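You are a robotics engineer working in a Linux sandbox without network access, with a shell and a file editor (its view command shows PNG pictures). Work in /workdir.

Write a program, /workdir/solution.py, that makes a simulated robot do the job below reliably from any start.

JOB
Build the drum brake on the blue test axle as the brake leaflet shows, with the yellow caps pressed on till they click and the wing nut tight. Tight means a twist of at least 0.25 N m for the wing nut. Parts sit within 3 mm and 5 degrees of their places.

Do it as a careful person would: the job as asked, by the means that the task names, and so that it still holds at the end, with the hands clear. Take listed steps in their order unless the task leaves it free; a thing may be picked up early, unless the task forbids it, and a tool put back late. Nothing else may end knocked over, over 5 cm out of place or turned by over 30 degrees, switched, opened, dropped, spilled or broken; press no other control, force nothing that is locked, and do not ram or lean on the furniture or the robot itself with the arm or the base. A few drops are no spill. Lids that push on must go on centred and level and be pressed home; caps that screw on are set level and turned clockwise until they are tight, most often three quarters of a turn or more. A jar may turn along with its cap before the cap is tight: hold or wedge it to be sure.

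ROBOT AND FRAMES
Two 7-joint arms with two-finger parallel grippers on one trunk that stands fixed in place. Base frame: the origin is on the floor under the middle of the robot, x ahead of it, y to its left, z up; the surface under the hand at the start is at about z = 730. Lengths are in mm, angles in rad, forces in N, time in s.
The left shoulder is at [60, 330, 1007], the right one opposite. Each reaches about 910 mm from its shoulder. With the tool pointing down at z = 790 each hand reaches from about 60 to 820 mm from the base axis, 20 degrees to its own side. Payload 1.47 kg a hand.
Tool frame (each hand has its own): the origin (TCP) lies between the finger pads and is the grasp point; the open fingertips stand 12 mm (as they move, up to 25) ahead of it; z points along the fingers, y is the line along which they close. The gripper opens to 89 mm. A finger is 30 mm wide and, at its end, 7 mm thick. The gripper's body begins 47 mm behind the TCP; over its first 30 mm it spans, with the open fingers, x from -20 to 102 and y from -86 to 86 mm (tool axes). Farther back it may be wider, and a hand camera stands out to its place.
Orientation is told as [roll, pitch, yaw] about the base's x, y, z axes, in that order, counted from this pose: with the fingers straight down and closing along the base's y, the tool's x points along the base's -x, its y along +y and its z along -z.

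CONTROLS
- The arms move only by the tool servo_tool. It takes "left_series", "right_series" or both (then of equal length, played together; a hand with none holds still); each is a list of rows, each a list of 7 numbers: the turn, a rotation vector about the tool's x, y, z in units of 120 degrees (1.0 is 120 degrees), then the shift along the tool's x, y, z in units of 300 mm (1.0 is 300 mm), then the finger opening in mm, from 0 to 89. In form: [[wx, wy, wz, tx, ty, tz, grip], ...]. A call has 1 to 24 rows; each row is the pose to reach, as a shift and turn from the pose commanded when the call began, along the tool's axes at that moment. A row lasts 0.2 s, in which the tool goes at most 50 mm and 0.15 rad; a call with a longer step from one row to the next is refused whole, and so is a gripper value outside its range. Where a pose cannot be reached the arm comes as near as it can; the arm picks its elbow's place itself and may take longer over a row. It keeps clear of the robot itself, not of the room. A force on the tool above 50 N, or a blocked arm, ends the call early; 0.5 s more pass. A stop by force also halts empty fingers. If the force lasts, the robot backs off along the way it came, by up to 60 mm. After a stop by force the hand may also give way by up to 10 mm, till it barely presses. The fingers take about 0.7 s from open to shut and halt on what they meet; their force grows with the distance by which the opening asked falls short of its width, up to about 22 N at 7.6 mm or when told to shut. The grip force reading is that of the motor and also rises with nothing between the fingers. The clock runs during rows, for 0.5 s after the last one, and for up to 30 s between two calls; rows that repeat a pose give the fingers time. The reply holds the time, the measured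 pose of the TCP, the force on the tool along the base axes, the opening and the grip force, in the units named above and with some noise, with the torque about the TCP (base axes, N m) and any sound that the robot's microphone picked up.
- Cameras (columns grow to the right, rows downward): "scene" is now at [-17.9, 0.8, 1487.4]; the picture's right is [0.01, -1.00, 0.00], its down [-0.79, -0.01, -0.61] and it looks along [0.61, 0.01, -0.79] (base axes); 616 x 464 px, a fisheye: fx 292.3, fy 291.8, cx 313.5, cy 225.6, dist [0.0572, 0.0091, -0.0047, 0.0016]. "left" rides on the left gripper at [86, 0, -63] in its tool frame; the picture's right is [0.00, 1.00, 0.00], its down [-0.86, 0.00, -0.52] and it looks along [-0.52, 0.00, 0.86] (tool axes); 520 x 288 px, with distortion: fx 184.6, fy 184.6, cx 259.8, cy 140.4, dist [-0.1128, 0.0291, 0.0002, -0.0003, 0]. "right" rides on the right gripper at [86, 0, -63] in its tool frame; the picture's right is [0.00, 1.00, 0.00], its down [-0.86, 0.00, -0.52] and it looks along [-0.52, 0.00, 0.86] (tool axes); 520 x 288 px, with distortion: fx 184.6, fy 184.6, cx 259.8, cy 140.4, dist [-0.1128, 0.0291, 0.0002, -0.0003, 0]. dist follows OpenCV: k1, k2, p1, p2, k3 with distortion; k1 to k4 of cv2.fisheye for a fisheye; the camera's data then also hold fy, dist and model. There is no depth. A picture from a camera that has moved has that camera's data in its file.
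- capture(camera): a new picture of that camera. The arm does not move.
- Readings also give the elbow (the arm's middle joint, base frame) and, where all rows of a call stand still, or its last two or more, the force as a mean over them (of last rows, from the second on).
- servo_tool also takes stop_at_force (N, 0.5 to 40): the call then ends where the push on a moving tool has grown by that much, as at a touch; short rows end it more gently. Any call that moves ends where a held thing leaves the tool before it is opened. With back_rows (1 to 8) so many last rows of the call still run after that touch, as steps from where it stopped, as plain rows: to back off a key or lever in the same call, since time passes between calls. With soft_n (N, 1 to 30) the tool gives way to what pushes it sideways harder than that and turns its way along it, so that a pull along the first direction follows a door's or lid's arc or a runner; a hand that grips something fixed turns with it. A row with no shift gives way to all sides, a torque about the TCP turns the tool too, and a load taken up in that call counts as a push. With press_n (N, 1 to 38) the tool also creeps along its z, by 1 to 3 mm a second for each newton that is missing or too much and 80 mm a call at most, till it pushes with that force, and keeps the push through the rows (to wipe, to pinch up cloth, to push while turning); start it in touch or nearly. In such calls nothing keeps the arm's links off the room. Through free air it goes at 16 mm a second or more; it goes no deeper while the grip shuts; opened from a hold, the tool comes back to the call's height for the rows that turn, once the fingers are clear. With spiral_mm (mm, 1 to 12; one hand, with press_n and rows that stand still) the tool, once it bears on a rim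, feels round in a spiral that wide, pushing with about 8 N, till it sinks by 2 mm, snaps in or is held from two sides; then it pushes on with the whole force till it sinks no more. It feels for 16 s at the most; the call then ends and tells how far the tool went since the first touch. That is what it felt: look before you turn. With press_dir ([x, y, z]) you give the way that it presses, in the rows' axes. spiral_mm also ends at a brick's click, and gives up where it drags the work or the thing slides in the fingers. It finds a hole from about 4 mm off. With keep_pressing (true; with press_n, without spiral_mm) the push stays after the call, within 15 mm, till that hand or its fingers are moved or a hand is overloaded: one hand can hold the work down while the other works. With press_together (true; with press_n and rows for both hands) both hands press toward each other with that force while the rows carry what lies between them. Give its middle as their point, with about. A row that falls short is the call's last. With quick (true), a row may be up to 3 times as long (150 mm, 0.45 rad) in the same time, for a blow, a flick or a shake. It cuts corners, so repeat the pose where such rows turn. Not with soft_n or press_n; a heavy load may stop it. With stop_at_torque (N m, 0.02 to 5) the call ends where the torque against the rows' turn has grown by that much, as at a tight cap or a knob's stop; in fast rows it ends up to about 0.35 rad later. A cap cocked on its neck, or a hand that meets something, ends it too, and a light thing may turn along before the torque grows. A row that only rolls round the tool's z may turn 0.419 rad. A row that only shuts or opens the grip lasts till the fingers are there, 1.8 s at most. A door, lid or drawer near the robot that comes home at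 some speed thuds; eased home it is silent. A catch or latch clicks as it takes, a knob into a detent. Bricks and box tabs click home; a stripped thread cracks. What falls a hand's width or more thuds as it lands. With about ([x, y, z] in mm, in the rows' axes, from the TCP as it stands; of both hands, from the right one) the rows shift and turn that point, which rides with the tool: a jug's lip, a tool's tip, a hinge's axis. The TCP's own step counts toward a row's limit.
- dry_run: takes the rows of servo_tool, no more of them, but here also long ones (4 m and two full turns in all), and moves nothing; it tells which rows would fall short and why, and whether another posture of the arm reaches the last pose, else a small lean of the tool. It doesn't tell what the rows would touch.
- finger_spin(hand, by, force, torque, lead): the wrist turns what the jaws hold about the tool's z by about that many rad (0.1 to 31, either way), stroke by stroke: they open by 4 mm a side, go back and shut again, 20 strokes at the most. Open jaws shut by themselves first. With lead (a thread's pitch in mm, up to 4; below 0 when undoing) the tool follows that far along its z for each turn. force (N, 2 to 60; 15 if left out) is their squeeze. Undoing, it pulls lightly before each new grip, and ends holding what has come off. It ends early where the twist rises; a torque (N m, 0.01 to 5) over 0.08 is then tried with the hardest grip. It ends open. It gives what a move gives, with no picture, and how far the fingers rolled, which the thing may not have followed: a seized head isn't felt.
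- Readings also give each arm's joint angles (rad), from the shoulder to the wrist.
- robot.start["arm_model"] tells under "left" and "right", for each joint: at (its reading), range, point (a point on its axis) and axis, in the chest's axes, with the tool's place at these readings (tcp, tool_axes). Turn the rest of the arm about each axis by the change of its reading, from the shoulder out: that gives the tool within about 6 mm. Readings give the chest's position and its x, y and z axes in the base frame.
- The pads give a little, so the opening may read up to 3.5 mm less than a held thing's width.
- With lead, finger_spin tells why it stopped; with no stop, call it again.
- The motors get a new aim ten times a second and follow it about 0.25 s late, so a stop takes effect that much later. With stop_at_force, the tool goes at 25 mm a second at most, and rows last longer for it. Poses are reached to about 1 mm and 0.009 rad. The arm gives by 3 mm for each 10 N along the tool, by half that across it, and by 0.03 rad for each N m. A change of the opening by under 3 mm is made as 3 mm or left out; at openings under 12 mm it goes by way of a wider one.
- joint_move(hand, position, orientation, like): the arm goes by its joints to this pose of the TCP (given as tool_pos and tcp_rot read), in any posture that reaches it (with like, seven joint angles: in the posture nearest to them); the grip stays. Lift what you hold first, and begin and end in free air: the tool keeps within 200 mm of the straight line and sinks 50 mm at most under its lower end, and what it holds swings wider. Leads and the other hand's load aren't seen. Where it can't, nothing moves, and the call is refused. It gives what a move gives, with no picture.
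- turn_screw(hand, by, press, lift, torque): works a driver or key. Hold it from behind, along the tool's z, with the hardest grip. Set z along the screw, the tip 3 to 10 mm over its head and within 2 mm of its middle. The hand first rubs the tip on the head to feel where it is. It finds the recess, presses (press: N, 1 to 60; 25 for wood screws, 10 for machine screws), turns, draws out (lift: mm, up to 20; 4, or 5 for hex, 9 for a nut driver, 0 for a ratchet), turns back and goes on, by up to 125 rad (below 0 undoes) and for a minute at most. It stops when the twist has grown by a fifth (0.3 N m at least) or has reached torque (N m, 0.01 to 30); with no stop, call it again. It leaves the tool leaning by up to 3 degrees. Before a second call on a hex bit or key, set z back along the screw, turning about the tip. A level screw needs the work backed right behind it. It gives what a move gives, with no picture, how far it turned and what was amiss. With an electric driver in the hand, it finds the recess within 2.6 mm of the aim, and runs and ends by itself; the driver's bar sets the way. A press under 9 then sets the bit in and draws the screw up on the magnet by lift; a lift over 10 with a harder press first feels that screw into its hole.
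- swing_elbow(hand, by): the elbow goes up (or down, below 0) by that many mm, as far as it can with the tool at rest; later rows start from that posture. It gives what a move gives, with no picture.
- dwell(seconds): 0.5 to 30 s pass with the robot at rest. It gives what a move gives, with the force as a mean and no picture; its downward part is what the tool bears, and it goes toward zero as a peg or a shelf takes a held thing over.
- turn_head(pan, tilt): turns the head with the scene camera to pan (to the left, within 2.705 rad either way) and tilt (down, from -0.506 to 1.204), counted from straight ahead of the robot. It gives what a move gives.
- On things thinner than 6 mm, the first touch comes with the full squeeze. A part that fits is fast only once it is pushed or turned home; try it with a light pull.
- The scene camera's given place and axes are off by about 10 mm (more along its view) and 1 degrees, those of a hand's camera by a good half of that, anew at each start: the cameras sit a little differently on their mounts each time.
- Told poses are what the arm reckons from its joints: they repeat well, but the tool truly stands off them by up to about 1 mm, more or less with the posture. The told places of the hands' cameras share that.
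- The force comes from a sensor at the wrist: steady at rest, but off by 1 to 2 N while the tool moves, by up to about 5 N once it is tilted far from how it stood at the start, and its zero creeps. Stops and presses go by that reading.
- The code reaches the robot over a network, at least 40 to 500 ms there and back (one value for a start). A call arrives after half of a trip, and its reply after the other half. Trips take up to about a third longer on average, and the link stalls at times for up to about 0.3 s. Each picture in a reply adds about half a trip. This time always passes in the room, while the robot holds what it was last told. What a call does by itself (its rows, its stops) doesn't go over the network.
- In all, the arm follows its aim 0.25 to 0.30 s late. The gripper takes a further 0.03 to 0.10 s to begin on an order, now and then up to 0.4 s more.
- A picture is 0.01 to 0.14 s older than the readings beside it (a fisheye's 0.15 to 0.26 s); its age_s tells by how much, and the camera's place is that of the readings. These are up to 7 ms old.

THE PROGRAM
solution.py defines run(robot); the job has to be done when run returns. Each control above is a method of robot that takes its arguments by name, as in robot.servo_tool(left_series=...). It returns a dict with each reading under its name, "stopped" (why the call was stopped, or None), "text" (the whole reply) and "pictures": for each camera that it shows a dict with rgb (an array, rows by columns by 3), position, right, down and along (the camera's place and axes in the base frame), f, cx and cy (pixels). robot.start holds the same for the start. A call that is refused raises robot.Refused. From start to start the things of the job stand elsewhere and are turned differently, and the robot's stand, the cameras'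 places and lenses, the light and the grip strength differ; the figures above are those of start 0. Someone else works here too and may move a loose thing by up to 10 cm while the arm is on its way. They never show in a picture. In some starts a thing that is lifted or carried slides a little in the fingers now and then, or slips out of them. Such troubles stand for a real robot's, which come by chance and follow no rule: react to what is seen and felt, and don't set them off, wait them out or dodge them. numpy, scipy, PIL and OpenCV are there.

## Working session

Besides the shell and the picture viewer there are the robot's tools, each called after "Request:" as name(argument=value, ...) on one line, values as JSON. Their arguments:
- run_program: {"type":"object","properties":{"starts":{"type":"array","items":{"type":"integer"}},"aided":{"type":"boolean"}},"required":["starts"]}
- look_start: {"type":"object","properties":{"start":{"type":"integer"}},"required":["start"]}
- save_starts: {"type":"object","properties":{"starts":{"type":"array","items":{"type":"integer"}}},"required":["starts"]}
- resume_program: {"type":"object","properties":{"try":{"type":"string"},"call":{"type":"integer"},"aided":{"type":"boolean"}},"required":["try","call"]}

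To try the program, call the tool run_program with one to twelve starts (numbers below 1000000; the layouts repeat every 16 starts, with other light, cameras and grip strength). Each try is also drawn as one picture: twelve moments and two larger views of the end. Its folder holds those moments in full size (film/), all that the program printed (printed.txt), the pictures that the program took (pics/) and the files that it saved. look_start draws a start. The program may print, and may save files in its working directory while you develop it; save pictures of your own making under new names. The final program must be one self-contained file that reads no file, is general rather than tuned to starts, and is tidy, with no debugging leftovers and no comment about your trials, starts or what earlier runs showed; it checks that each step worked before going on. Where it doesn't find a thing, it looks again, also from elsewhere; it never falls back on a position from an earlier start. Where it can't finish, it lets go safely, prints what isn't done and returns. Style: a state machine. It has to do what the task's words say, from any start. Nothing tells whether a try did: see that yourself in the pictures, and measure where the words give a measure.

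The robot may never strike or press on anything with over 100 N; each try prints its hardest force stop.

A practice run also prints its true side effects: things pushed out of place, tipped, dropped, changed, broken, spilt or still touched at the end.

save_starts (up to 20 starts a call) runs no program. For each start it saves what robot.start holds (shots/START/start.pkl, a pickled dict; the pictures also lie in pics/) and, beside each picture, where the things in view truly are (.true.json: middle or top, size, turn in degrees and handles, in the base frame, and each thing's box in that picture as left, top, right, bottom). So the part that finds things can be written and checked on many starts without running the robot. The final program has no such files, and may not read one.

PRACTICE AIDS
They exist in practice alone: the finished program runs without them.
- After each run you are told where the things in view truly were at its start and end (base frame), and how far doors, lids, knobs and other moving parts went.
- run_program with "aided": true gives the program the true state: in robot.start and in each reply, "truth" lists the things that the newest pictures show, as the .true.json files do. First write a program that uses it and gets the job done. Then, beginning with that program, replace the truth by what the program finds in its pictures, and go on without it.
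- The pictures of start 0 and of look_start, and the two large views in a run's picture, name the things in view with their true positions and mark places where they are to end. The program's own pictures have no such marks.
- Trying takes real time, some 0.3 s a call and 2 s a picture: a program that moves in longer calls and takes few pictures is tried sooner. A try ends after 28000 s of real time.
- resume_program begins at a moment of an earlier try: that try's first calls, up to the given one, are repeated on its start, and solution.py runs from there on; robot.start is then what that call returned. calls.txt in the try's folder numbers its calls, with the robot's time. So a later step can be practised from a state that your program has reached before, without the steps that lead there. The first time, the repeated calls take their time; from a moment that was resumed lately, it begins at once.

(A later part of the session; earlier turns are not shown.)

View /workdir/pics/m.png

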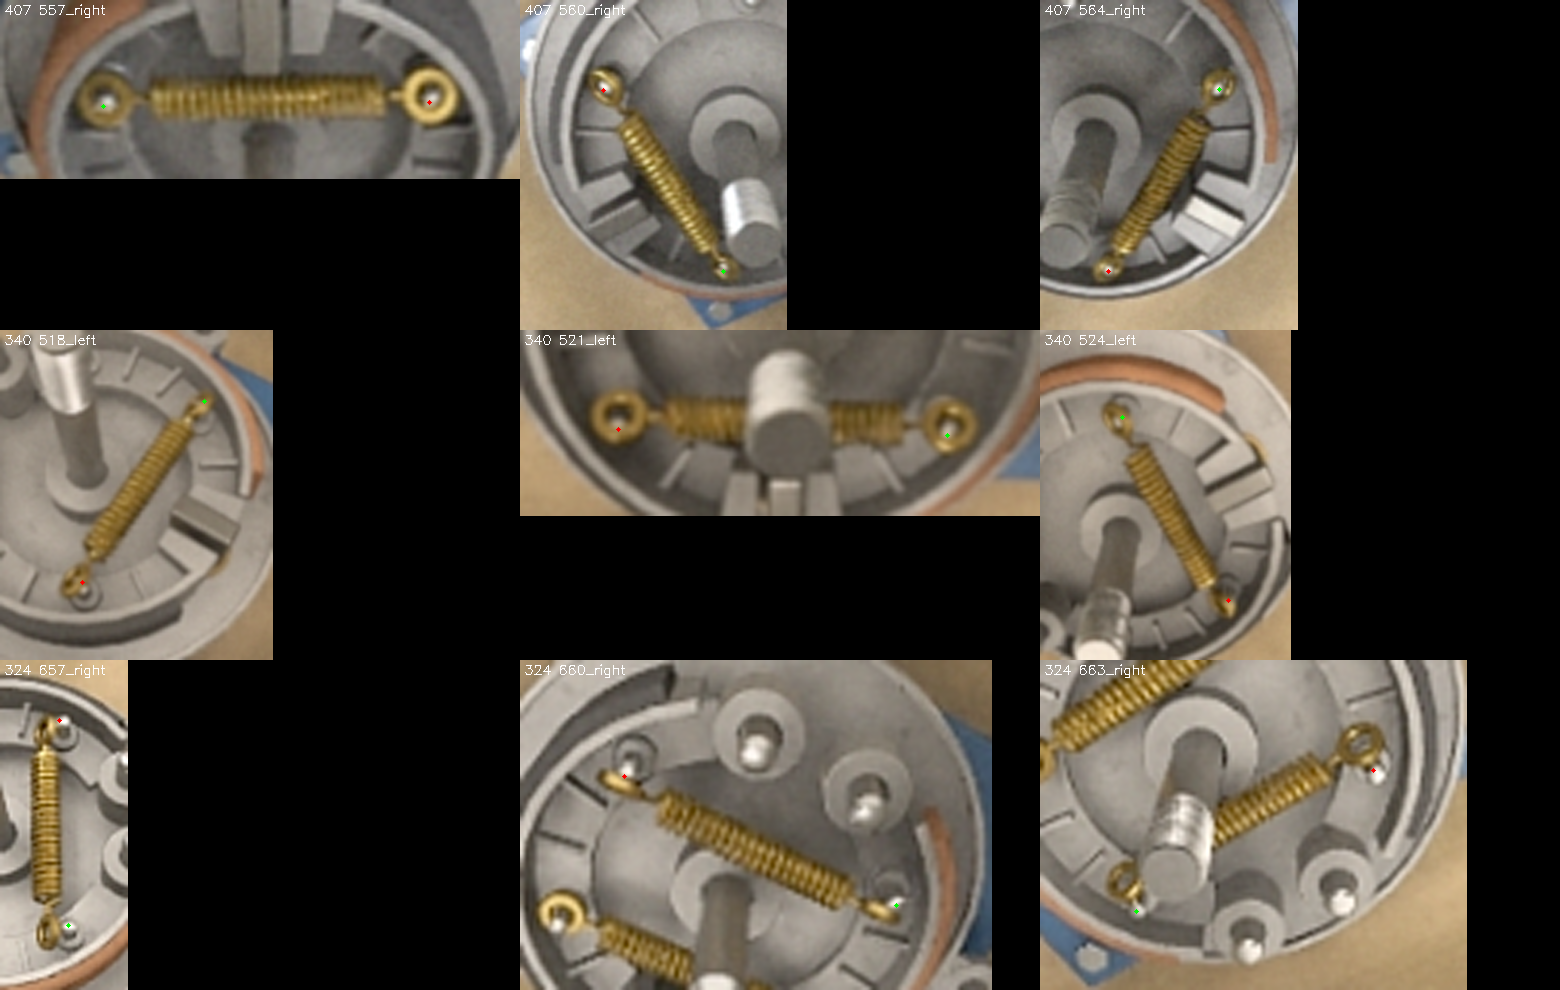

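```bash
cd /workdir/dev; wc -l p*.py; grep -n "def " p70_job.py | head -80
```

```text
   323 p10_geom.py
   168 p20_parts.py
   252 p30_camera.py
    66 p35_base.py
   343 p40_find.py
   319 p50_hand.py
   198 p60_plan.py
   834 p70_job.py
  2503 total
8:    def __init__(self, name):
13:    def middle(self):
17:def swung(T, side, angle):
27:    def __init__(self, robot):
39:    def run(self):
50:    def again(self, what, most):
58:    def step(self):
61:    def fitted(self, name):
64:    def loose(self):
67:    def missing(self):
70:    def from_axle(self, point):
73:    def things(self, *without):
78:    def obstacles(self, *without):
82:    def measure_axle(self, views):
88:    def seat_of(self, step):
96:    def is_seated(self, part, step, skew_limit=rad(6)):
108:    def under_plate(self, points):
113:    def in_the_way(self, part):
123:    def free_spots(self, part, near):
144:    def park(self, hand):
148:    def use(self, hand):
155:    def hand_near(self, point):
159:    def look_round(self, target, distance, count=3, slant=0.42):
174:    def look_down(self, hand, targets):
180:    def look_over_table(self, hand):
187:    def recognise(self, pictures, low, high):
216:    def search_axle(self):
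227:    def mistaken(self, part, find, finder):
244:    def find_base(self):
256:    def survey(self):
282:    def choose(self):
303:    def search(self):
326:    def undo_to(self, name):
337:    def take_back(self):
344:    def audit(self):
365:    def inspect(self):
385:    def decide(self):
403:    def make_room(self):
424:    def measure_seat(self):
442:    def measure_shoe(self, shoe, views, most=7):
451:    def close_shoes(self):
467:    def pick(self):
505:    def extract(self):
521:    def way_round(self, goal):
541:    def way_in(self, bearing):
546:    def carry(self, T):
555:    def spring_skew(self):
565:    def review_grasp(self):
586:    def let_go(self, opening):
593:    def put(self, goal, fall, opening):
601:    def set_down(self):
605:    def insert(self):
634:    def drop_on(self):
648:    def seat_shoe(self):
656:    def handiest(self, tools):
663:    def tamp(self, tips, opening):
676:    def approach(self, entry, catch):
688:    def thread(self, tool, catch):
700:    def slide(self, z, step):
709:    def turn_in_place(self):
719:    def press(self):
733:    def fasten(self):
739:        def at(angle, turned):
742:        def advance(to, step, **options):
771:    def check(self):
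783:    def lose(self):
792:    def recover(self):
808:    def resting_place(self):
821:    def give_up(self):
828:    def finish(self):
833:def run(robot):
```

```bash
cd /workdir/dev; cat p20_parts.py
```

```text
# ---------------------------------------------------------------------------
# The things of the job.  The axle's frame has its origin at the foot of the
# axle, x toward the torque pin and y toward the anchor pins.
# ---------------------------------------------------------------------------

TABLE = 730.0
AXLE_TOP = 108.0
TORQUE_PIN = (78.0, 0.0, 0.0)
BUSH = (0.0, -42.0, 0.0)


def anchor(side):
    return np.array([13.0 * side, 42.0, 0.0])


def shoe_shape(side, lining):
    def arc(a, b):
        return (rad(a), rad(b)) if side > 0 else (rad(180 - b), rad(180 - a))

    toe = np.array([(5.2, -50), (13.9, -48.6), (11.2, -33.2), (5.2, -33.2)]) * [side, 1]
    posts = [solid for y in (-22, 22) for solid in (rod('steel', 4.9, 9.3, 13.6, at=(34 * side, y, 0)),
                                                    pin('steel', 2.3, 13.6, 22, at=(34 * side, y, 0)))]
    return Shape(rod('steel', 9.5, 5, 21.8, 4.45, at=anchor(side)),
                 rod('steel', 48, 6, 9.3, 34, arc=arc(-74, 61)),
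                 rod('steel', 50.9, 0, 21.7, 48, arc=arc(-74, 57)),
                 rod(lining, 54.9, 2, 19.7, 50.9, arc=arc(-64, 50)),
                 Slab('steel', toe[::side], 3, 18.8), *posts)


WING = [(11.2, 2), (21, 12), (24.3, 21), (22.4, 25.4), (16.6, 24.8), (9.5, 11)]

SHAPES = {
    'base': Shape(block('blue', -61.1, 91, -56.9, 56.9, 0, 8), rod('blue', 17.7, 8, 29.7),
                  rod('steel', 5.9, 29.7, AXLE_TOP), rod('blue', 7.9, 8, 29.5, at=TORQUE_PIN),
                  pin('steel', 3.9, 29.5, 46.3, at=TORQUE_PIN),
                  *[rod('steel', 5.8, 8, 11.8, at=(x, y, 0)) for x in (-50, 80) for y in (-46, 46)], step=2.5),
    'board': Shape(block('wood', -112, 112, -88, 88, 0, 10), rod('wood', 15, 10, 34, 7, at=(-73.3, 63.2, 0)),
                   *[solid for x, r in ((-38, 3.5), (-12, 3.5), (-88, 4.9))
                     for solid in (rod('wood', r + 3.2, 10, 18, at=(x, 0, 0)), rod('wood', r, 18, 23, at=(x, 0, 0)))],
                   step=2.5),
    'plate': Shape(Turned('steel', [(6.35, 0), (65.8, 0), (65.8, 7.7), (63.6, 7.7), (63.6, 5), (13.8, 5),
                                    (13.8, 16), (6.35, 16)]),
                   rod('brass', 10.7, 0, 6.6, 6.9, at=BUSH), rod('steel', 9.3, 0, 5.5, 4.4, at=TORQUE_PIN),
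                   block('steel', 65, 72, -7.7, 7.7, 0, 5.5),
                   *[solid for side in (-1, 1) for solid in (rod('steel', 7, 5, 10, at=anchor(side)),
                                                             pin('steel', 3.9, 10, 38.4, at=anchor(side)))], step=2.5),
    'cam': Shape(rod('steel', 5.7, 0, 22), rod('steel', 9.7, 22, 23.6),
                 block('steel', -3.8, 3.8, -9.7, 9.7, 23.6, 43.8), step=1.5),
    'leading shoe': shoe_shape(1, 'brown'),
    'trailing shoe': shoe_shape(-1, 'dark'),
    'spring': Shape(rod('brass', 4.7, -23.7, 23.7, R=ry(PI / 2)),
                    *[rod('brass', 5.5, -0.9, 0.9, 3.2, at=(x, 0, 0)) for x in (-34, 34)], step=1.5),
    'link': Shape(block('dark', -6, 6, -6, 6, 0, 2.7),
                  *[rod('dark', 8.5, 0, 2.7, 4.7, at=(x, 0, 0)) for x in (-13, 13)], step=1.5),
    'cap': Shape(Turned('yellow', [(4.2, 0), (7.3, 0), (7.3, 9.6), (6, 11.3), (4.6, 12), (0, 12), (0, 9), (4.2, 9)]),
                 step=1.2),
    'sleeve': Shape(rod('steel', 10.9, 0, 27.8, 6.5), step=1.5),
    'drum': Shape(rod('red', 62.1, 0, 38.8, 56.8), rod('red', 14.9, 33.3, 51.6, 6.5),
                  *[block('red', 13.5, 57.2, -5.5, 5.5, 33.3, 38.7, R=rz(rad(90 + 72 * k))) for k in range(5)],
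                  step=2.5),
    'washer': Shape(rod('brass', 14.8, 0, 2.5, 6.6), step=1.5),
    'nut': Shape(rod('steel', 11.4, 0, 10.9, 6.2), *[Slab('steel', WING, -2, 2, R=rz(a) @ rx(PI / 2)) for a in (0, PI)],
                 step=1.5),
}


def resting(down):
    """The turn that brings a direction of a thing straight down."""
    down = unit(np.array(down, float) + [1e-6, 0, 0])
    return turn(unit(np.cross(down, -UP)) * math.acos(np.clip(-down[2], -1, 1)))


class Kind:
    """What is known of a kind of part.

    It looks the same after 1/spins of a turn (0: any turn) and, with flips, upside down.  downs are its
    directions that may point down at rest.  A grip is a middle, the line of closing and the width;
    bites tell how far past that middle the fingertips may go, the best first.  Let go within the angle
    topple of upright, it falls onto its foot."""

    def __init__(self, name, spins, flips, downs, grips, bites, topple):
        self.name, self.shape, self.spins, self.grips, self.bites = name, SHAPES[name], spins, grips, bites
        self.topple, self.large = topple, self.shape.radius > 50
        self.tone = np.bincount(self.shape.skin[2]).argmax()
        self.rests = [resting(down) for down in downs]
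        self.flips = [np.eye(3), rx(PI)][:1 + flips]
        self.twins = [rz(2 * PI * k / (spins or 24)) @ flip for flip in self.flips for k in range(spins or 24)]

    def about_middle(self, R):
        return pose(self.shape.middle - R @ self.shape.middle, R)

    def apart(self, A, B):
        """How far the points of the part lie apart at two poses, at most, if what looks alike counts as alike."""
        points = self.shape.creases[0][::7] - self.shape.middle
        shift = apply(A, self.shape.middle) - apply(B, self.shape.middle)
        turns = np.array(self.twins)
        if not self.spins:
            turns = np.array([flip @ rz(heading(M[:2, 0] + M[1::-1, 1] * [1, -1]))
                              for flip in self.flips for M in [(B[:3, :3] @ flip).T @ A[:3, :3]]])
        gaps = shift + points @ (A[:3, :3] - B[:3, :3] @ turns).swapaxes(1, 2)
        return float(np.linalg.norm(gaps, axis=2).max(1).min())

    def levelled(self, R):
        """The nearest turn at which the part stands on one of its ends."""
        return resting(R[:, 2] * -np.sign(R[2, 2] + 1e-9)) @ R

    def depth(self, R):
        """How far the part reaches below its middle when turned by R."""
        return float(-((self.shape.points - self.shape.middle) @ R[2]).min())

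    def headings(self, rest):
        """The turns about the vertical that make a resting part look different."""
        period = 2 * PI
        if abs(rest[2, 2]) > 0.99:
            period = period / self.spins if self.spins else 0.01
        count = math.ceil(period * self.shape.radius / 5.5)
        return [rz(a) @ rest for a in np.linspace(0, period, count, endpoint=False)]


def round_grips(z, width, step=15, first=0.0):
    return [((0, 0, z), rz(rad(a))[:, 0], width) for a in np.arange(first, 180, step)]


def shoe_grips(side):
    outward = [np.array([side * math.cos(a), math.sin(a), 0]) for a in np.radians([0, -28, 22, -54, 40])]
    by_the_rim = [(50.1 * out + z * UP, out, 9.7) for out in outward for z in (17, 1.2)]
    return [*by_the_rim, ((50 * side, 0, 10.85), (0, 0, 1), 21.7)]


UPRIGHT = (0, 0, -1)
KINDS = {kind.name: kind for kind in (
    Kind('plate', 1, False, [UPRIGHT, (0, -0.27, 0.96)], round_grips(12, 27.6, 45, 22.5), (5, 3), 0.6),
    Kind('cam', 2, False, [UPRIGHT, (0.95, 0, 0.3), (0, 1, 0)],
         [((0, 0, 36), (1, 0, 0), 7.6), ((0, 0, 36), (0, 1, 0), 19.4), ((0, 0, 29), (0, 1, 0), 19.4)], (6, 3), 0),
    *[Kind(name, 1, False, [UPRIGHT, UP, (1, 0, 0), (-1, 0, 0)], shoe_grips(side), (2, 4), 0.8)
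      for name, side in (('leading shoe', 1), ('trailing shoe', -1))],
    Kind('spring', 2, True, [UPRIGHT, (0, 0.55, -0.83), (0, -0.55, -0.83)],
         [((0, 0, 0), (1, 0, 0), 79),
          *[((x, 0, 0), rx(rad(a))[:, 1], 9.4) for x in (0, -18, 18) for a in range(-60, 61, 20)]], (3.6,), 0),
    Kind('link', 2, True, [UPRIGHT],
         [((0, 0, 1.35), (0, 1, 0), 17), ((0, 0, 1.35), (1, 0, 0), 43)], (3.6, 2.3, 1.05), 0.6),
    Kind('cap', 0, False, [UPRIGHT, (1, 0, 0), UP], round_grips(5.5, 14.6), (3, 1.5), 0.45),
    Kind('sleeve', 0, True, [UPRIGHT, (1, 0, 0)],
         [grip for z in (13.9, 20, 7.8) for grip in round_grips(z, 21.8, 20)], (2, 5), 0.4),
    Kind('drum', 5, False, [UPRIGHT, UP], round_grips(45, 29.8, 18), (5, 3.5), 0.6),
    Kind('washer', 0, True, [UPRIGHT], round_grips(1.25, 29.6), (3.6, 2.2, 0.95), 0.6),
    Kind('nut', 2, False, [UPRIGHT, (0, 0.84, 0.54), (0, 1, 0), UP],
         [*[((0, 0, 6), rz(rad(a))[:, 1], 22.8) for a in (0, -16, 16)], ((0, 0, 21), (1, 0, 0), 48.6)], (3, 1.5), 0.6))}

# The steps of the leaflet.  seat: where the part goes in the axle's frame; catches: the heights above
# that at which it may catch on a pin; fall: from how high it may be let go; lean: how far the tool may lean.
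Step = namedtuple('Step', 'name carrier seat catches fall lean')
STEPS = [Step('plate', 'axle', (0, 0, 30), (78, 16.3), 3, 0.3),
         Step('cam', 'plate', (0, -42, 15), (21.6,), 12, 1.0),
         Step('leading shoe', 'plate', (0, 0, 35), (28.4, 20.8), 4, 0.45),
         Step('trailing shoe', 'plate', (0, 0, 35), (28.4, 20.8), 4, 0.45),
         Step('spring', 'shoes', (0, -22, 50), (), 12, 0.01),
         Step('spring', 'shoes', (0, 22, 50), (), 12, 0.01),
         Step('link', 'plate', (0, 42, 57), (11.4,), 6, 0.25),
         Step('cap', 'plate', (13, 42, 60), (8.4,), 0, 0.45),
         Step('cap', 'plate', (-13, 42, 60), (8.4,), 0, 0.45),
         Step('sleeve', 'axle', (0, 0, 46), (62,), 25, 0.45),
         Step('drum', 'axle', (0, 0, 40), (34.7, 17), 4, 0.3),
         Step('washer', 'axle', (0, 0, 92), (16,), 8, 0.45),
         Step('nut', 'axle', (0, 0, 94.5), (13.5,), 0, 0.01)]
THREAD, PITCH = 10.5, 1.8
```

```bash
cd /workdir/dev; sed -n 420,834p p70_job.py
```

```text
        elif not self.again('hopeless', 2):
            return self.give_up
        return self.choose

    def measure_seat(self):
        hand, plan, step = self.use(self.plan.hand), self.plan, self.step
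        hand.opening = WIDE
        seat = self.seat_of(step)
        work = shifted(seat @ plan.twin @ plan.grasp.tool, plan.fall * UP)
        target = apply(self.axle, np.array(step.seat) * [0.5, 0.6, 0] + [0, 0, 55])
        views = hand.sight(work, target, 165, self.obstacles(), 0.6)
        self.measure_axle(views)
        if step.carrier != 'axle':
            plate = self.fitted('plate')
            play = [0.2, 0.2, 0.02, 1e-4, 1e-4, 0.005]
            plate.T = fit(plate.shape, plate.T, views, play, self.things(plate), (2, 1.5, 1.2))
        if step.carrier == 'shoes':
            for name in SHOES:
                self.measure_shoe(self.fitted(name), views)
        self.seat = self.seat_of(step)
        return self.pick

    def measure_shoe(self, shoe, views, most=7):
        """Finds how far a fitted shoe stands swung out, up to so many degrees."""
        side, others = SHOES[shoe.name], self.things(shoe)
        home = self.fitted('plate').T @ pose(5 * UP)
        T = max((swung(home, side, angle) for angle in np.radians(np.arange(-1.5, most, 0.75))),
                key=lambda T: edge_match(shoe.shape, T, views, others)[0])
        play = [0.1, 0.1, 0.02, 1e-4, 1e-4, 0.01]
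        shoe.T = fit(shoe.shape, T, views, play, others, (1.5, 1.2, 1.2), T @ pose(anchor(side)))

    def close_shoes(self):
        """Pinches the toes of the shoes against the cam, so that their posts stand as far apart as a spring's eyes."""
        toes = self.fitted('plate').T @ pose([0, -54, 14 + fingertip(76)])
        tool = self.handiest([toes @ pose(R=rz(yaw) @ DOWN) for yaw in (PI / 2, -PI / 2)])
        hand = self.hand
        hand.opening = WIDE
        hand.go(hand.clear_of(tool, self.obstacles(), 15), self.obstacles())
        hand.settle(hand.aim)
        self.tries['shoes'] += 1
        if hand.lower(tool[2, 3], 4.5, 6):
            raise Snag('the fingers met something')
        hand.set_fingers(75.2)
        hand.set_fingers(WIDE)
        hand.move(hand.clear_of(hand.aim, self.obstacles(), 15), 20.0)
        return self.choose

    def pick(self):
        hand, part, plan = self.use(self.plan.hand), self.part, self.plan
        hand.opening = WIDE
        views = hand.sight(part.T @ plan.grasp.tool, part.middle, 125 + 0.6 * part.shape.radius, self.obstacles(),
                           None if plan.goal is None else 0.6)
        others, give = self.things(part), 1e-4 if abs(part.T[2, 2]) > 0.9999 else 0.03
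        T = fit(part.shape, part.T, views, [2, 2, 0.15, give, give, 0.04], others, (4, 3, 2, 1.5, 1.2, 1.2))
        if edge_match(part.shape, T, views, others)[0] < 0.4 or part.kind.apart(T, part.T) > 6:
            return self.choose
        part.T = self.origin = T
        tool, hand.opening = T @ plan.grasp.tool, plan.opening
        hand.go(hand.clear_of(tool, self.obstacles(), 15), self.obstacles())
        hand.settle(hand.aim, within=1.5)
        if hand.lower(tool[2, 3] + 6, 4.5, 6):
            raise Snag('the fingers met something')
        hand.settle(shifted(tool, 6 * UP))
        skim = rise(tool, finger_boxes(plan.opening), self.obstacles(part)) > -2 and part.name in ('link', 'washer')
        if hand.lower(tool[2, 3] - 1.5 * skim, 1.5, 4) and hand.at[2, 3] > tool[2, 3] + 1.2:
            raise Snag('the fingers met something')
        grasp = inv(hand.at) @ T
        hand.grip(plan.grasp.width)
        if not -3.8 < hand.width - plan.grasp.width < 2.5:
            raise Snag(f'the fingers stopped at {hand.width} mm')
        if part.name in ('cam', 'link', *SHOES):
            grasp = pose(apply(grasp, plan.grasp.centre), plan.grasp.tool[:3, :3].T) @ pose(-plan.grasp.centre)
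        hand.load, hand.load_width = part, hand.width
        hand.grasp = shifted(grasp, [0, -apply(grasp, plan.grasp.centre)[1], 0])
        part.T, part.fast = None, False
        self.stuck.clear()
        self.crowding.discard(part)
        if plan.goal is None and np.linalg.norm(T[:2, 3] - self.seat[:2, 3]) < 3:
            if part.name == 'nut' and T[2, 3] < TABLE + AXLE_TOP - 4:
                return self.fasten
            offset = untwist(inv(self.seat @ plan.twin) @ T)
            if part.name in ('cam', 'drum') and (np.abs(offset) < [3, 3, 2.5, 0.06, 0.06, 0.7]).all():
                return self.turn_in_place
        return self.extract

    def extract(self):
        """Gently lifts a part off the brake, or draws it out from under the plate."""
        hand, part = self.hand, self.hand.load
        points = apply(self.origin, part.shape.points)
        if self.under_plate(points).any():
            out = unit((points.mean(0) - self.axle[:3, 3]) * [1, 1, 0])
            low = points[points[:, 2] < TABLE + 29] if self.done else points[:0]
            way = next(way for way in range(0, 400, 4) if not self.under_plate(low + way * out).any())
            if way:
                hand.move_by(2 * UP)
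                hand.move_by(way * out + 2 * UP, 4.0, stop_at_force=12)
            if hand.move(hand.clear_of(hand.aim, self.obstacles(), 3), 4.0, stop_at_force=14):
                raise Snag('the part is caught')
            self.shaken |= points[:, 2].max() > TABLE + 34
        return self.insert if self.plan.goal is None else self.set_down

    def way_round(self, goal):
        """Corners of a way that keeps a small part from passing over the open brake more than it must."""
        hand, centre = self.hand, self.axle[:2, 3]
        if len(self.done) < 4 or hand.load.shape.radius > 30:
            return []
        radius = 82 + hand.load.shape.radius
        ends = apply(hand.at @ hand.grasp, hand.load.shape.middle)[:2] - centre, goal[:2] - centre
        first, last = map(heading, ends)
        spans = np.linalg.norm(ends, axis=1)
        if spans.max() < radius:
            return []
        if spans[0] < 12:
            first = last = self.way_in(last)
        if spans[1] < 12:
            last = self.way_in(first)
        sweep, tangents = wrap(last - first), np.arccos(radius / np.maximum(spans, radius))
        arc = first + np.sign(sweep) * np.arange(tangents[0], abs(sweep) - tangents[1], 0.4)
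        angles = [first] * int(spans[0] < radius) + list(arc) + [last] * int(spans[1] < radius)
        return [centre + radius * rz(a)[:2, 0] for a in angles]

    def way_in(self, bearing):
        """The nearest bearing on which to pass from the rim to the axle: along a spoke, once the drum is on."""
        drum = self.fitted('drum')
        return bearing + wrap(heading(drum.T[:, 1]) - bearing, rad(72)) if drum else bearing

    def carry(self, T):
        """Brings the held part to above a pose; gives the tool's pose for it."""
        hand, obstacles = self.hand, self.obstacles()
        corners = self.way_round(apply(T, hand.load.shape.middle))
        hand.go(hand.clear_of(T @ inv(hand.grasp), obstacles, 12), obstacles, corners)
        if hand.load.name != 'spring' or self.plan.goal is not None:
            self.review_grasp()
        return T @ inv(hand.grasp)

    def spring_skew(self):
        """How far to the side of its place in the fingers either eye of the held spring shows, at most."""
        hand, shape, others = self.hand, SHAPES['spring'], self.things()
        views, held = [hand.look()], hand.at @ hand.grasp
        starts = [held @ pose([0, side, 0], rz(spin)) for side in (0, -2, 2, -4, 4) for spin in (0, -0.06, 0.06)]
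        fits = [fit(shape, start, views, [0.5, 2, 0.01, 0.05, 1e-4, 0.05], others, (3, 2, 1.5, 1.2, 1.2), start)
                for start in starts]
        T = max(fits, key=lambda T: edge_match(shape, T, views, others)[0])
        return np.abs(apply(inv(held) @ T, np.array([(-34, 0, 0), (34, 0, 0)]))[:, 1]).max()

    def review_grasp(self):
        """Looks whether the held part has slid or turned in the fingers, and takes that into account."""
        hand = self.hand
        kind, views, others = hand.load.kind, [hand.look()], self.things()
        held = hand.at @ hand.grasp
        frame = pose(apply(held, self.plan.grasp.centre), hand.at[:3, :3])
        spin = 0.1 if kind.name in ('plate', 'drum', *SHOES) else 0.01
        down = -hand.at[2, :3] * [1, 0, 1]
        moves = [np.r_[slide * down, 0, pitch, 0] for slide, pitch in ((0, 0), (4, 0), (8, 0), (0, 0.2), (0, -0.2))]
        moves += [np.r_[0, 0, 0, 0, 0, a] for a in (-0.3, -0.15, 0.15, 0.3) if kind.name in ('plate', 'drum')]
        spread = np.r_[0.3 + 2 * np.abs(down), 0.01, 0.1, spin]
        fits = [fit(kind.shape, start @ inv(frame) @ held, views, spread, others, (4, 3, 2, 1.5, 1.2, 1.2), start)
                for move in moves for start in [frame @ twist(move)]]
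        matches = np.array([edge_match(kind.shape, T, views, others) for T in fits])
        best = (matches[:, 0] * matches[:, 1] / (matches[:, 1] + 20) + 0.08 * (np.arange(len(fits)) == 0)).argmax()
        change = untwist(inv(frame) @ fits[best] @ inv(held) @ frame)
        change[:3] = down * (change[:3] @ down)
        if np.linalg.norm(change[:3]) < 2.2 and abs(change[4]) * kind.shape.radius < 2.2 or matches[best].prod() < 40:
            change[:5] = 0
        hand.grasp = inv(hand.at) @ frame @ twist(change) @ inv(frame) @ held

    def let_go(self, opening):
        hand, part = self.hand, self.hand.load
        part.T, hand.load = hand.at @ hand.grasp, None
        hand.set_fingers(opening)
        hand.move_by(-hand.aim[:3, 2] * (35 + part.shape.radius if lean(hand.aim) > 0.5 else 4), 4.0)
        hand.move(hand.clear_of(hand.aim, self.obstacles(), 15), 20.0)

    def put(self, goal, fall, opening):
        hand = self.hand
        tool = self.carry(goal)
        hand.settle(pose([*tool[:2, 3], hand.aim[2, 3]], tool[:3, :3]), within=1.5)
        if hand.lower(tool[2, 3] + fall + 4, 4.0, 5) or hand.lower(tool[2, 3] + fall - 2.5, 1.0, 3.5):
            hand.move_by(0.6 * UP)
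        self.let_go(opening)

    def set_down(self):
        self.put(self.plan.goal, self.plan.fall, self.plan.release)
        return self.inspect if self.part.name == self.step.name and not self.clearing else self.choose

    def insert(self):
        """Takes the held part to its seat; a shoe goes on swung out a little, clear of the cam."""
        hand, step, plan, part = self.hand, self.step, self.plan, self.part
        seat, side = self.seat @ plan.twin, SHOES.get(part.name)
        entry = swung(seat, side, 0.025) if side else seat
        self.carry(entry)
        if not step.catches:
            return self.drop_on
        self.approach(entry, step.catches[0])
        self.thread(entry @ inv(hand.grasp), step.catches[0])
        if part.name == 'nut':
            return self.fasten
        if part.name == 'cap':
            return self.press
        tool = seat @ inv(hand.grasp)
        for catch in step.catches[1:]:
            if not (self.slide(tool[2, 3] + catch + 2.5, 4.0) and self.slide(tool[2, 3] + catch - 4, 1.0)):
                raise Snag('the part sticks')
        if side:
            hand.move(hand.aim @ inv(entry @ inv(hand.grasp)) @ tool, 1.0, rest=1)
        safely_on = tool[2, 3] + min(12, step.catches[-1] - 4)
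        if not self.slide(tool[2, 3] + plan.fall + 2.5, 4.0) and hand.at[2, 3] > safely_on:
            raise Snag('the part sticks')
        if hand.lower(tool[2, 3] + (plan.fall if plan.fall > 0.5 else -1.5), 1.0, 5):
            hand.move_by(0.7 * UP)
        self.let_go(plan.release)
        part.T = seat
        return self.inspect

    def drop_on(self):
        """Lets the spring go right over its posts, and pushes it down with the fingertips."""
        hand, seat = self.hand, self.seat @ self.plan.twin
        if self.spring_skew() > 3.5 and self.again('askew', 3):
            raise Snag('the spring has shifted in the fingers')
        tool = seat @ inv(hand.grasp)
        hand.settle(shifted(tool, (self.plan.fall + 4) * UP))
        hand.settle(shifted(tool, (self.plan.fall + 0.3) * UP), within=0.45)
        self.let_go(self.plan.release)
        self.part.T = seat
        inward = unit((self.axle[:3, 3] - seat[:3, 3]) * [1, 1, 0])
        self.tamp(pose(seat[:3, 3] + 7 * inward + 4.7 * UP, hand.aim[:3, :3]), 36.0)
        return self.inspect

    def seat_shoe(self):
        """Pushes a shoe that is cocked on its anchor pin down by the boss."""
        seat = self.seat_of(self.step)
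        boss = seat @ pose(anchor(SHOES[self.part.name]) + 21.7 * UP)
        self.tamp(self.handiest([boss @ pose(R=rz(yaw) @ DOWN) for yaw in (0, PI)]), 13.0)
        self.part.T = seat
        return self.inspect

    def handiest(self, tools):
        """Of some poses of the tool, the one that an arm takes most easily; that arm is put to use."""
        hand, tool = max(((hand, tool) for hand in self.hands for tool in tools),
                         key=lambda choice: min(40, choice[0].slack(choice[1])) + 10 * (choice[0] is self.hand))
        self.use(hand)
        return tool

    def tamp(self, tips, opening):
        """Pushes down with the fingertips as far as a pose."""
        hand, tool = self.hand, shifted(tips, fingertip(opening) * UP)
        hand.opening = opening
        aligned = np.allclose(hand.aim[:3, :3], tool[:3, :3], atol=0.05)
        if np.linalg.norm(hand.aim[:2, 3] - tool[:2, 3]) > 15 or not aligned:
            hand.go(hand.clear_of(tool, self.obstacles(), 15), self.obstacles())
        hand.settle(shifted(tool, 14 * UP), within=1.0)
        for force in (4, 10):
            if not hand.lower(tool[2, 3] - 2, 1.3, force) or hand.at[2, 3] < tool[2, 3] + 2:
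                break
        hand.move(hand.clear_of(hand.aim, self.obstacles(), 15), 15.0)

    def approach(self, entry, catch):
        """Lowers the held part to just above its pin; an early touch tells how far it has slid down in the fingers."""
        hand = self.hand
        tool = entry @ inv(hand.grasp)
        top = tool[2, 3] + catch
        hand.settle(pose([*tool[:2, 3], hand.aim[2, 3]], tool[:3, :3]), within=1.0)
        if hand.lower(top + 12, 4.5, 6):
            raise Snag('the part met something')
        if hand.lower(top + 2.5, 1.4, 3.5):
            hand.grasp = inv(hand.at) @ shifted(hand.at @ hand.grasp, UP * (top - hand.at[2, 3]))
            hand.move_by(3 * UP)

    def thread(self, tool, catch):
        """Gets the held part onto its pin, feeling round for it if it lands on top."""
        hand, top = self.hand, tool[2, 3] + catch
        for offset in PROBES if self.part.name in SHOES else PROBES[:3]:
            hand.settle(shifted(tool, offset + (catch + 2.5) * UP))
            if hand.lower(top - 4.5, 0.9, 3.5) and hand.at[2, 3] > top - 2 and self.part.name not in SHOES:
                hand.bear_down(8, 3, spiral_mm=4)
            if hand.at[2, 3] < top - 2:
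                return
            hand.move_by(3 * UP)
        raise Snag('the part does not go on')

    def slide(self, z, step):
        """Lowers the part along its pin, giving way to what pushes it sideways; tells whether it got down."""
        hand = self.hand
        for _ in range(4):
            if not hand.lower(z, step, 7) or hand.at[2, 3] < z + 0.7:
                return True
            hand.move_by(2 * UP + np.clip(0.2 * hand.push * [1, 1, 0], -0.8, 0.8))
        return False

    def turn_in_place(self):
        """Turns a part that is on its pin to face the right way."""
        hand, seat = self.hand, self.seat @ self.plan.twin
        spin = heading((seat[:3, :3] @ self.origin[:3, :3].T)[:, 0])
        pivot = pose(self.origin[:3, 3])
        hand.move(pivot @ pose(UP, rz(spin)) @ inv(pivot) @ hand.aim, 2.0, rest=2)
        self.let_go(self.plan.release)
        self.part.T = seat
        return self.inspect

    def press(self):
        """Presses the cap on till it clicks, or holds against a light pull."""
        hand, part = self.hand, self.part
        hand.heard, centred = '', hand.at
        for force in (16, 22, 28):
            hand.bear_down(force, 12)
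            if hand.heard:
                break
        hand.move(pose([*centred[:2, 3], hand.at[2, 3] + 1.5], centred[:3, :3]), rest=1)
        part.fast = bool(hand.heard) or hand.move_by(5 * UP, 0.7, stop_at_force=3)
        self.let_go(self.plan.release)
        part.T, part.fast = self.seat, part.fast or bool(hand.heard)
        return self.inspect

    def fasten(self):
        """Runs the wing nut down in half turns till it is tight."""
        hand, part = self.hand, self.part
        start, lowest = hand.at, (self.seat @ self.plan.twin @ inv(hand.grasp))[2, 3]
        part.T, hand.load = start @ hand.grasp, None

        def at(angle, turned):
            return shifted(start @ pose(R=rz(angle)), UP * max(lowest - start[2, 3], -PITCH * turned / (2 * PI)))

        def advance(to, step, **options):
            way = np.linspace(0, to - angle, math.ceil((to - angle) / step) + 1)[1:]
            stopped = hand.play([at(angle + a, turned + a) for a in way] + [at(to, turned + to - angle)], **options)
            moved = wrap(heading((inv(at(angle, turned)) @ hand.aim)[:, 0]) - PI / 2) + PI / 2
            return stopped, angle + moved, turned + moved

        angle = turned = 0.0
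        while not part.fast and turned < 2 * PI * (THREAD / PITCH + 4):
            if angle > PI - 0.05:
                hand.set_fingers(60)
                hand.play([at(angle - PI * k / 9, turned) for k in range(1, 10)])
                angle -= PI
                hand.settle(at(angle, turned))
                hand.grip(23)
                if not 18 < hand.width < 30:
                    raise Snag('the nut is not between the fingers')
            stiff, angle, turned = advance(PI, rad(15), stop_at_torque=0.13)
            for _ in range(13 * stiff):
                before = hand.wrench[2]
                _, angle, turned = advance(angle + rad(5), rad(2.6))
                part.fast = min(before + 0.15, hand.wrench[2]) > 0.45
                if part.fast:
                    print(f'wing nut tightened to {hand.wrench[2]:.2f} N m')
                    break
        part.T = hand.at @ pose(R=rz(-rad(27))) @ hand.grasp
        hand.set_fingers(60)
        hand.move(hand.clear_of(hand.aim, self.obstacles(), 20), 20.0)
        return self.inspect

    def check(self):
        """Books a part that was seen to sit in its place, and goes on to the next step."""
        part = self.part
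        part.T = self.seat_of(self.step)
        self.done.append(part)
        print(f'{part.name} fitted')
        self.tries.clear()
        self.failed.clear()
        for hand in self.hands:
            hand.refused.clear()
        return self.choose

    def lose(self):
        hand = self.hand
        print(f'the {hand.load.name} slipped out')
        self.hints.insert(0, hand.at[:3, 3])
        self.shaken |= self.from_axle(hand.at[:3, 3]) < 160
        hand.load = None
        hand.move_by(UP * max(10, TABLE + 150 - hand.aim[2, 3]), 20.0)
        return self.search

    def recover(self):
        """Backs off after a snag, and puts down what the hand holds."""
        hand = self.hand
        if not self.again('snag', 12) or self.ground is None:
            return self.give_up
        self.failed += filter(None, [self.plan])
        self.shaken |= self.from_axle(hand.at[:3, 3]) < 100 and hand.at[2, 3] < TABLE + 130
        if hand.load:
            hand.move(hand.clear_of(hand.aim, self.obstacles(), 9), 8.0)
            self.put(self.resting_place(), 0, self.plan.opening)
        else:
            hand.set_fingers(min(WIDE, max(hand.opening, hand.width + 8)))
            hand.move(hand.clear_of(shifted(hand.aim, 10 * UP), self.obstacles(), 15), 15.0)
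        self.park(hand)
        return self.choose

    def resting_place(self):
        """Where to put the held part down, lying the way it lay before."""
        hand, part = self.hand, self.hand.load
        boxes, obstacles = grown(hand.boxes(), 4), self.obstacles()
        for _, spot in self.free_spots(part, hand.at[:3, 3]):
            for yaw in (0, 0.8, -0.8, 1.6, -1.6, PI):
                R = rz(yaw) @ self.origin[:3, :3]
                goal = pose(spot + part.kind.depth(R) * UP - R @ part.shape.middle, R)
                tool = goal @ inv(hand.grasp)
                if hand.slack(tool) > 10 and rise(tool, boxes, obstacles, TABLE - 99) <= 0:
                    return goal
        return self.origin

    def give_up(self):
        print('not done:', ', '.join(step.name for step in STEPS[len(self.done):]))
        if self.hand and self.hand.load:
            self.hand.lower(TABLE + 20, 4.0, 4)
            self.let_go(self.plan.opening)
        return self.finish

    def finish(self):
        for hand in self.hands:
            self.park(hand)


def run(robot):
    Job(robot).run()
```

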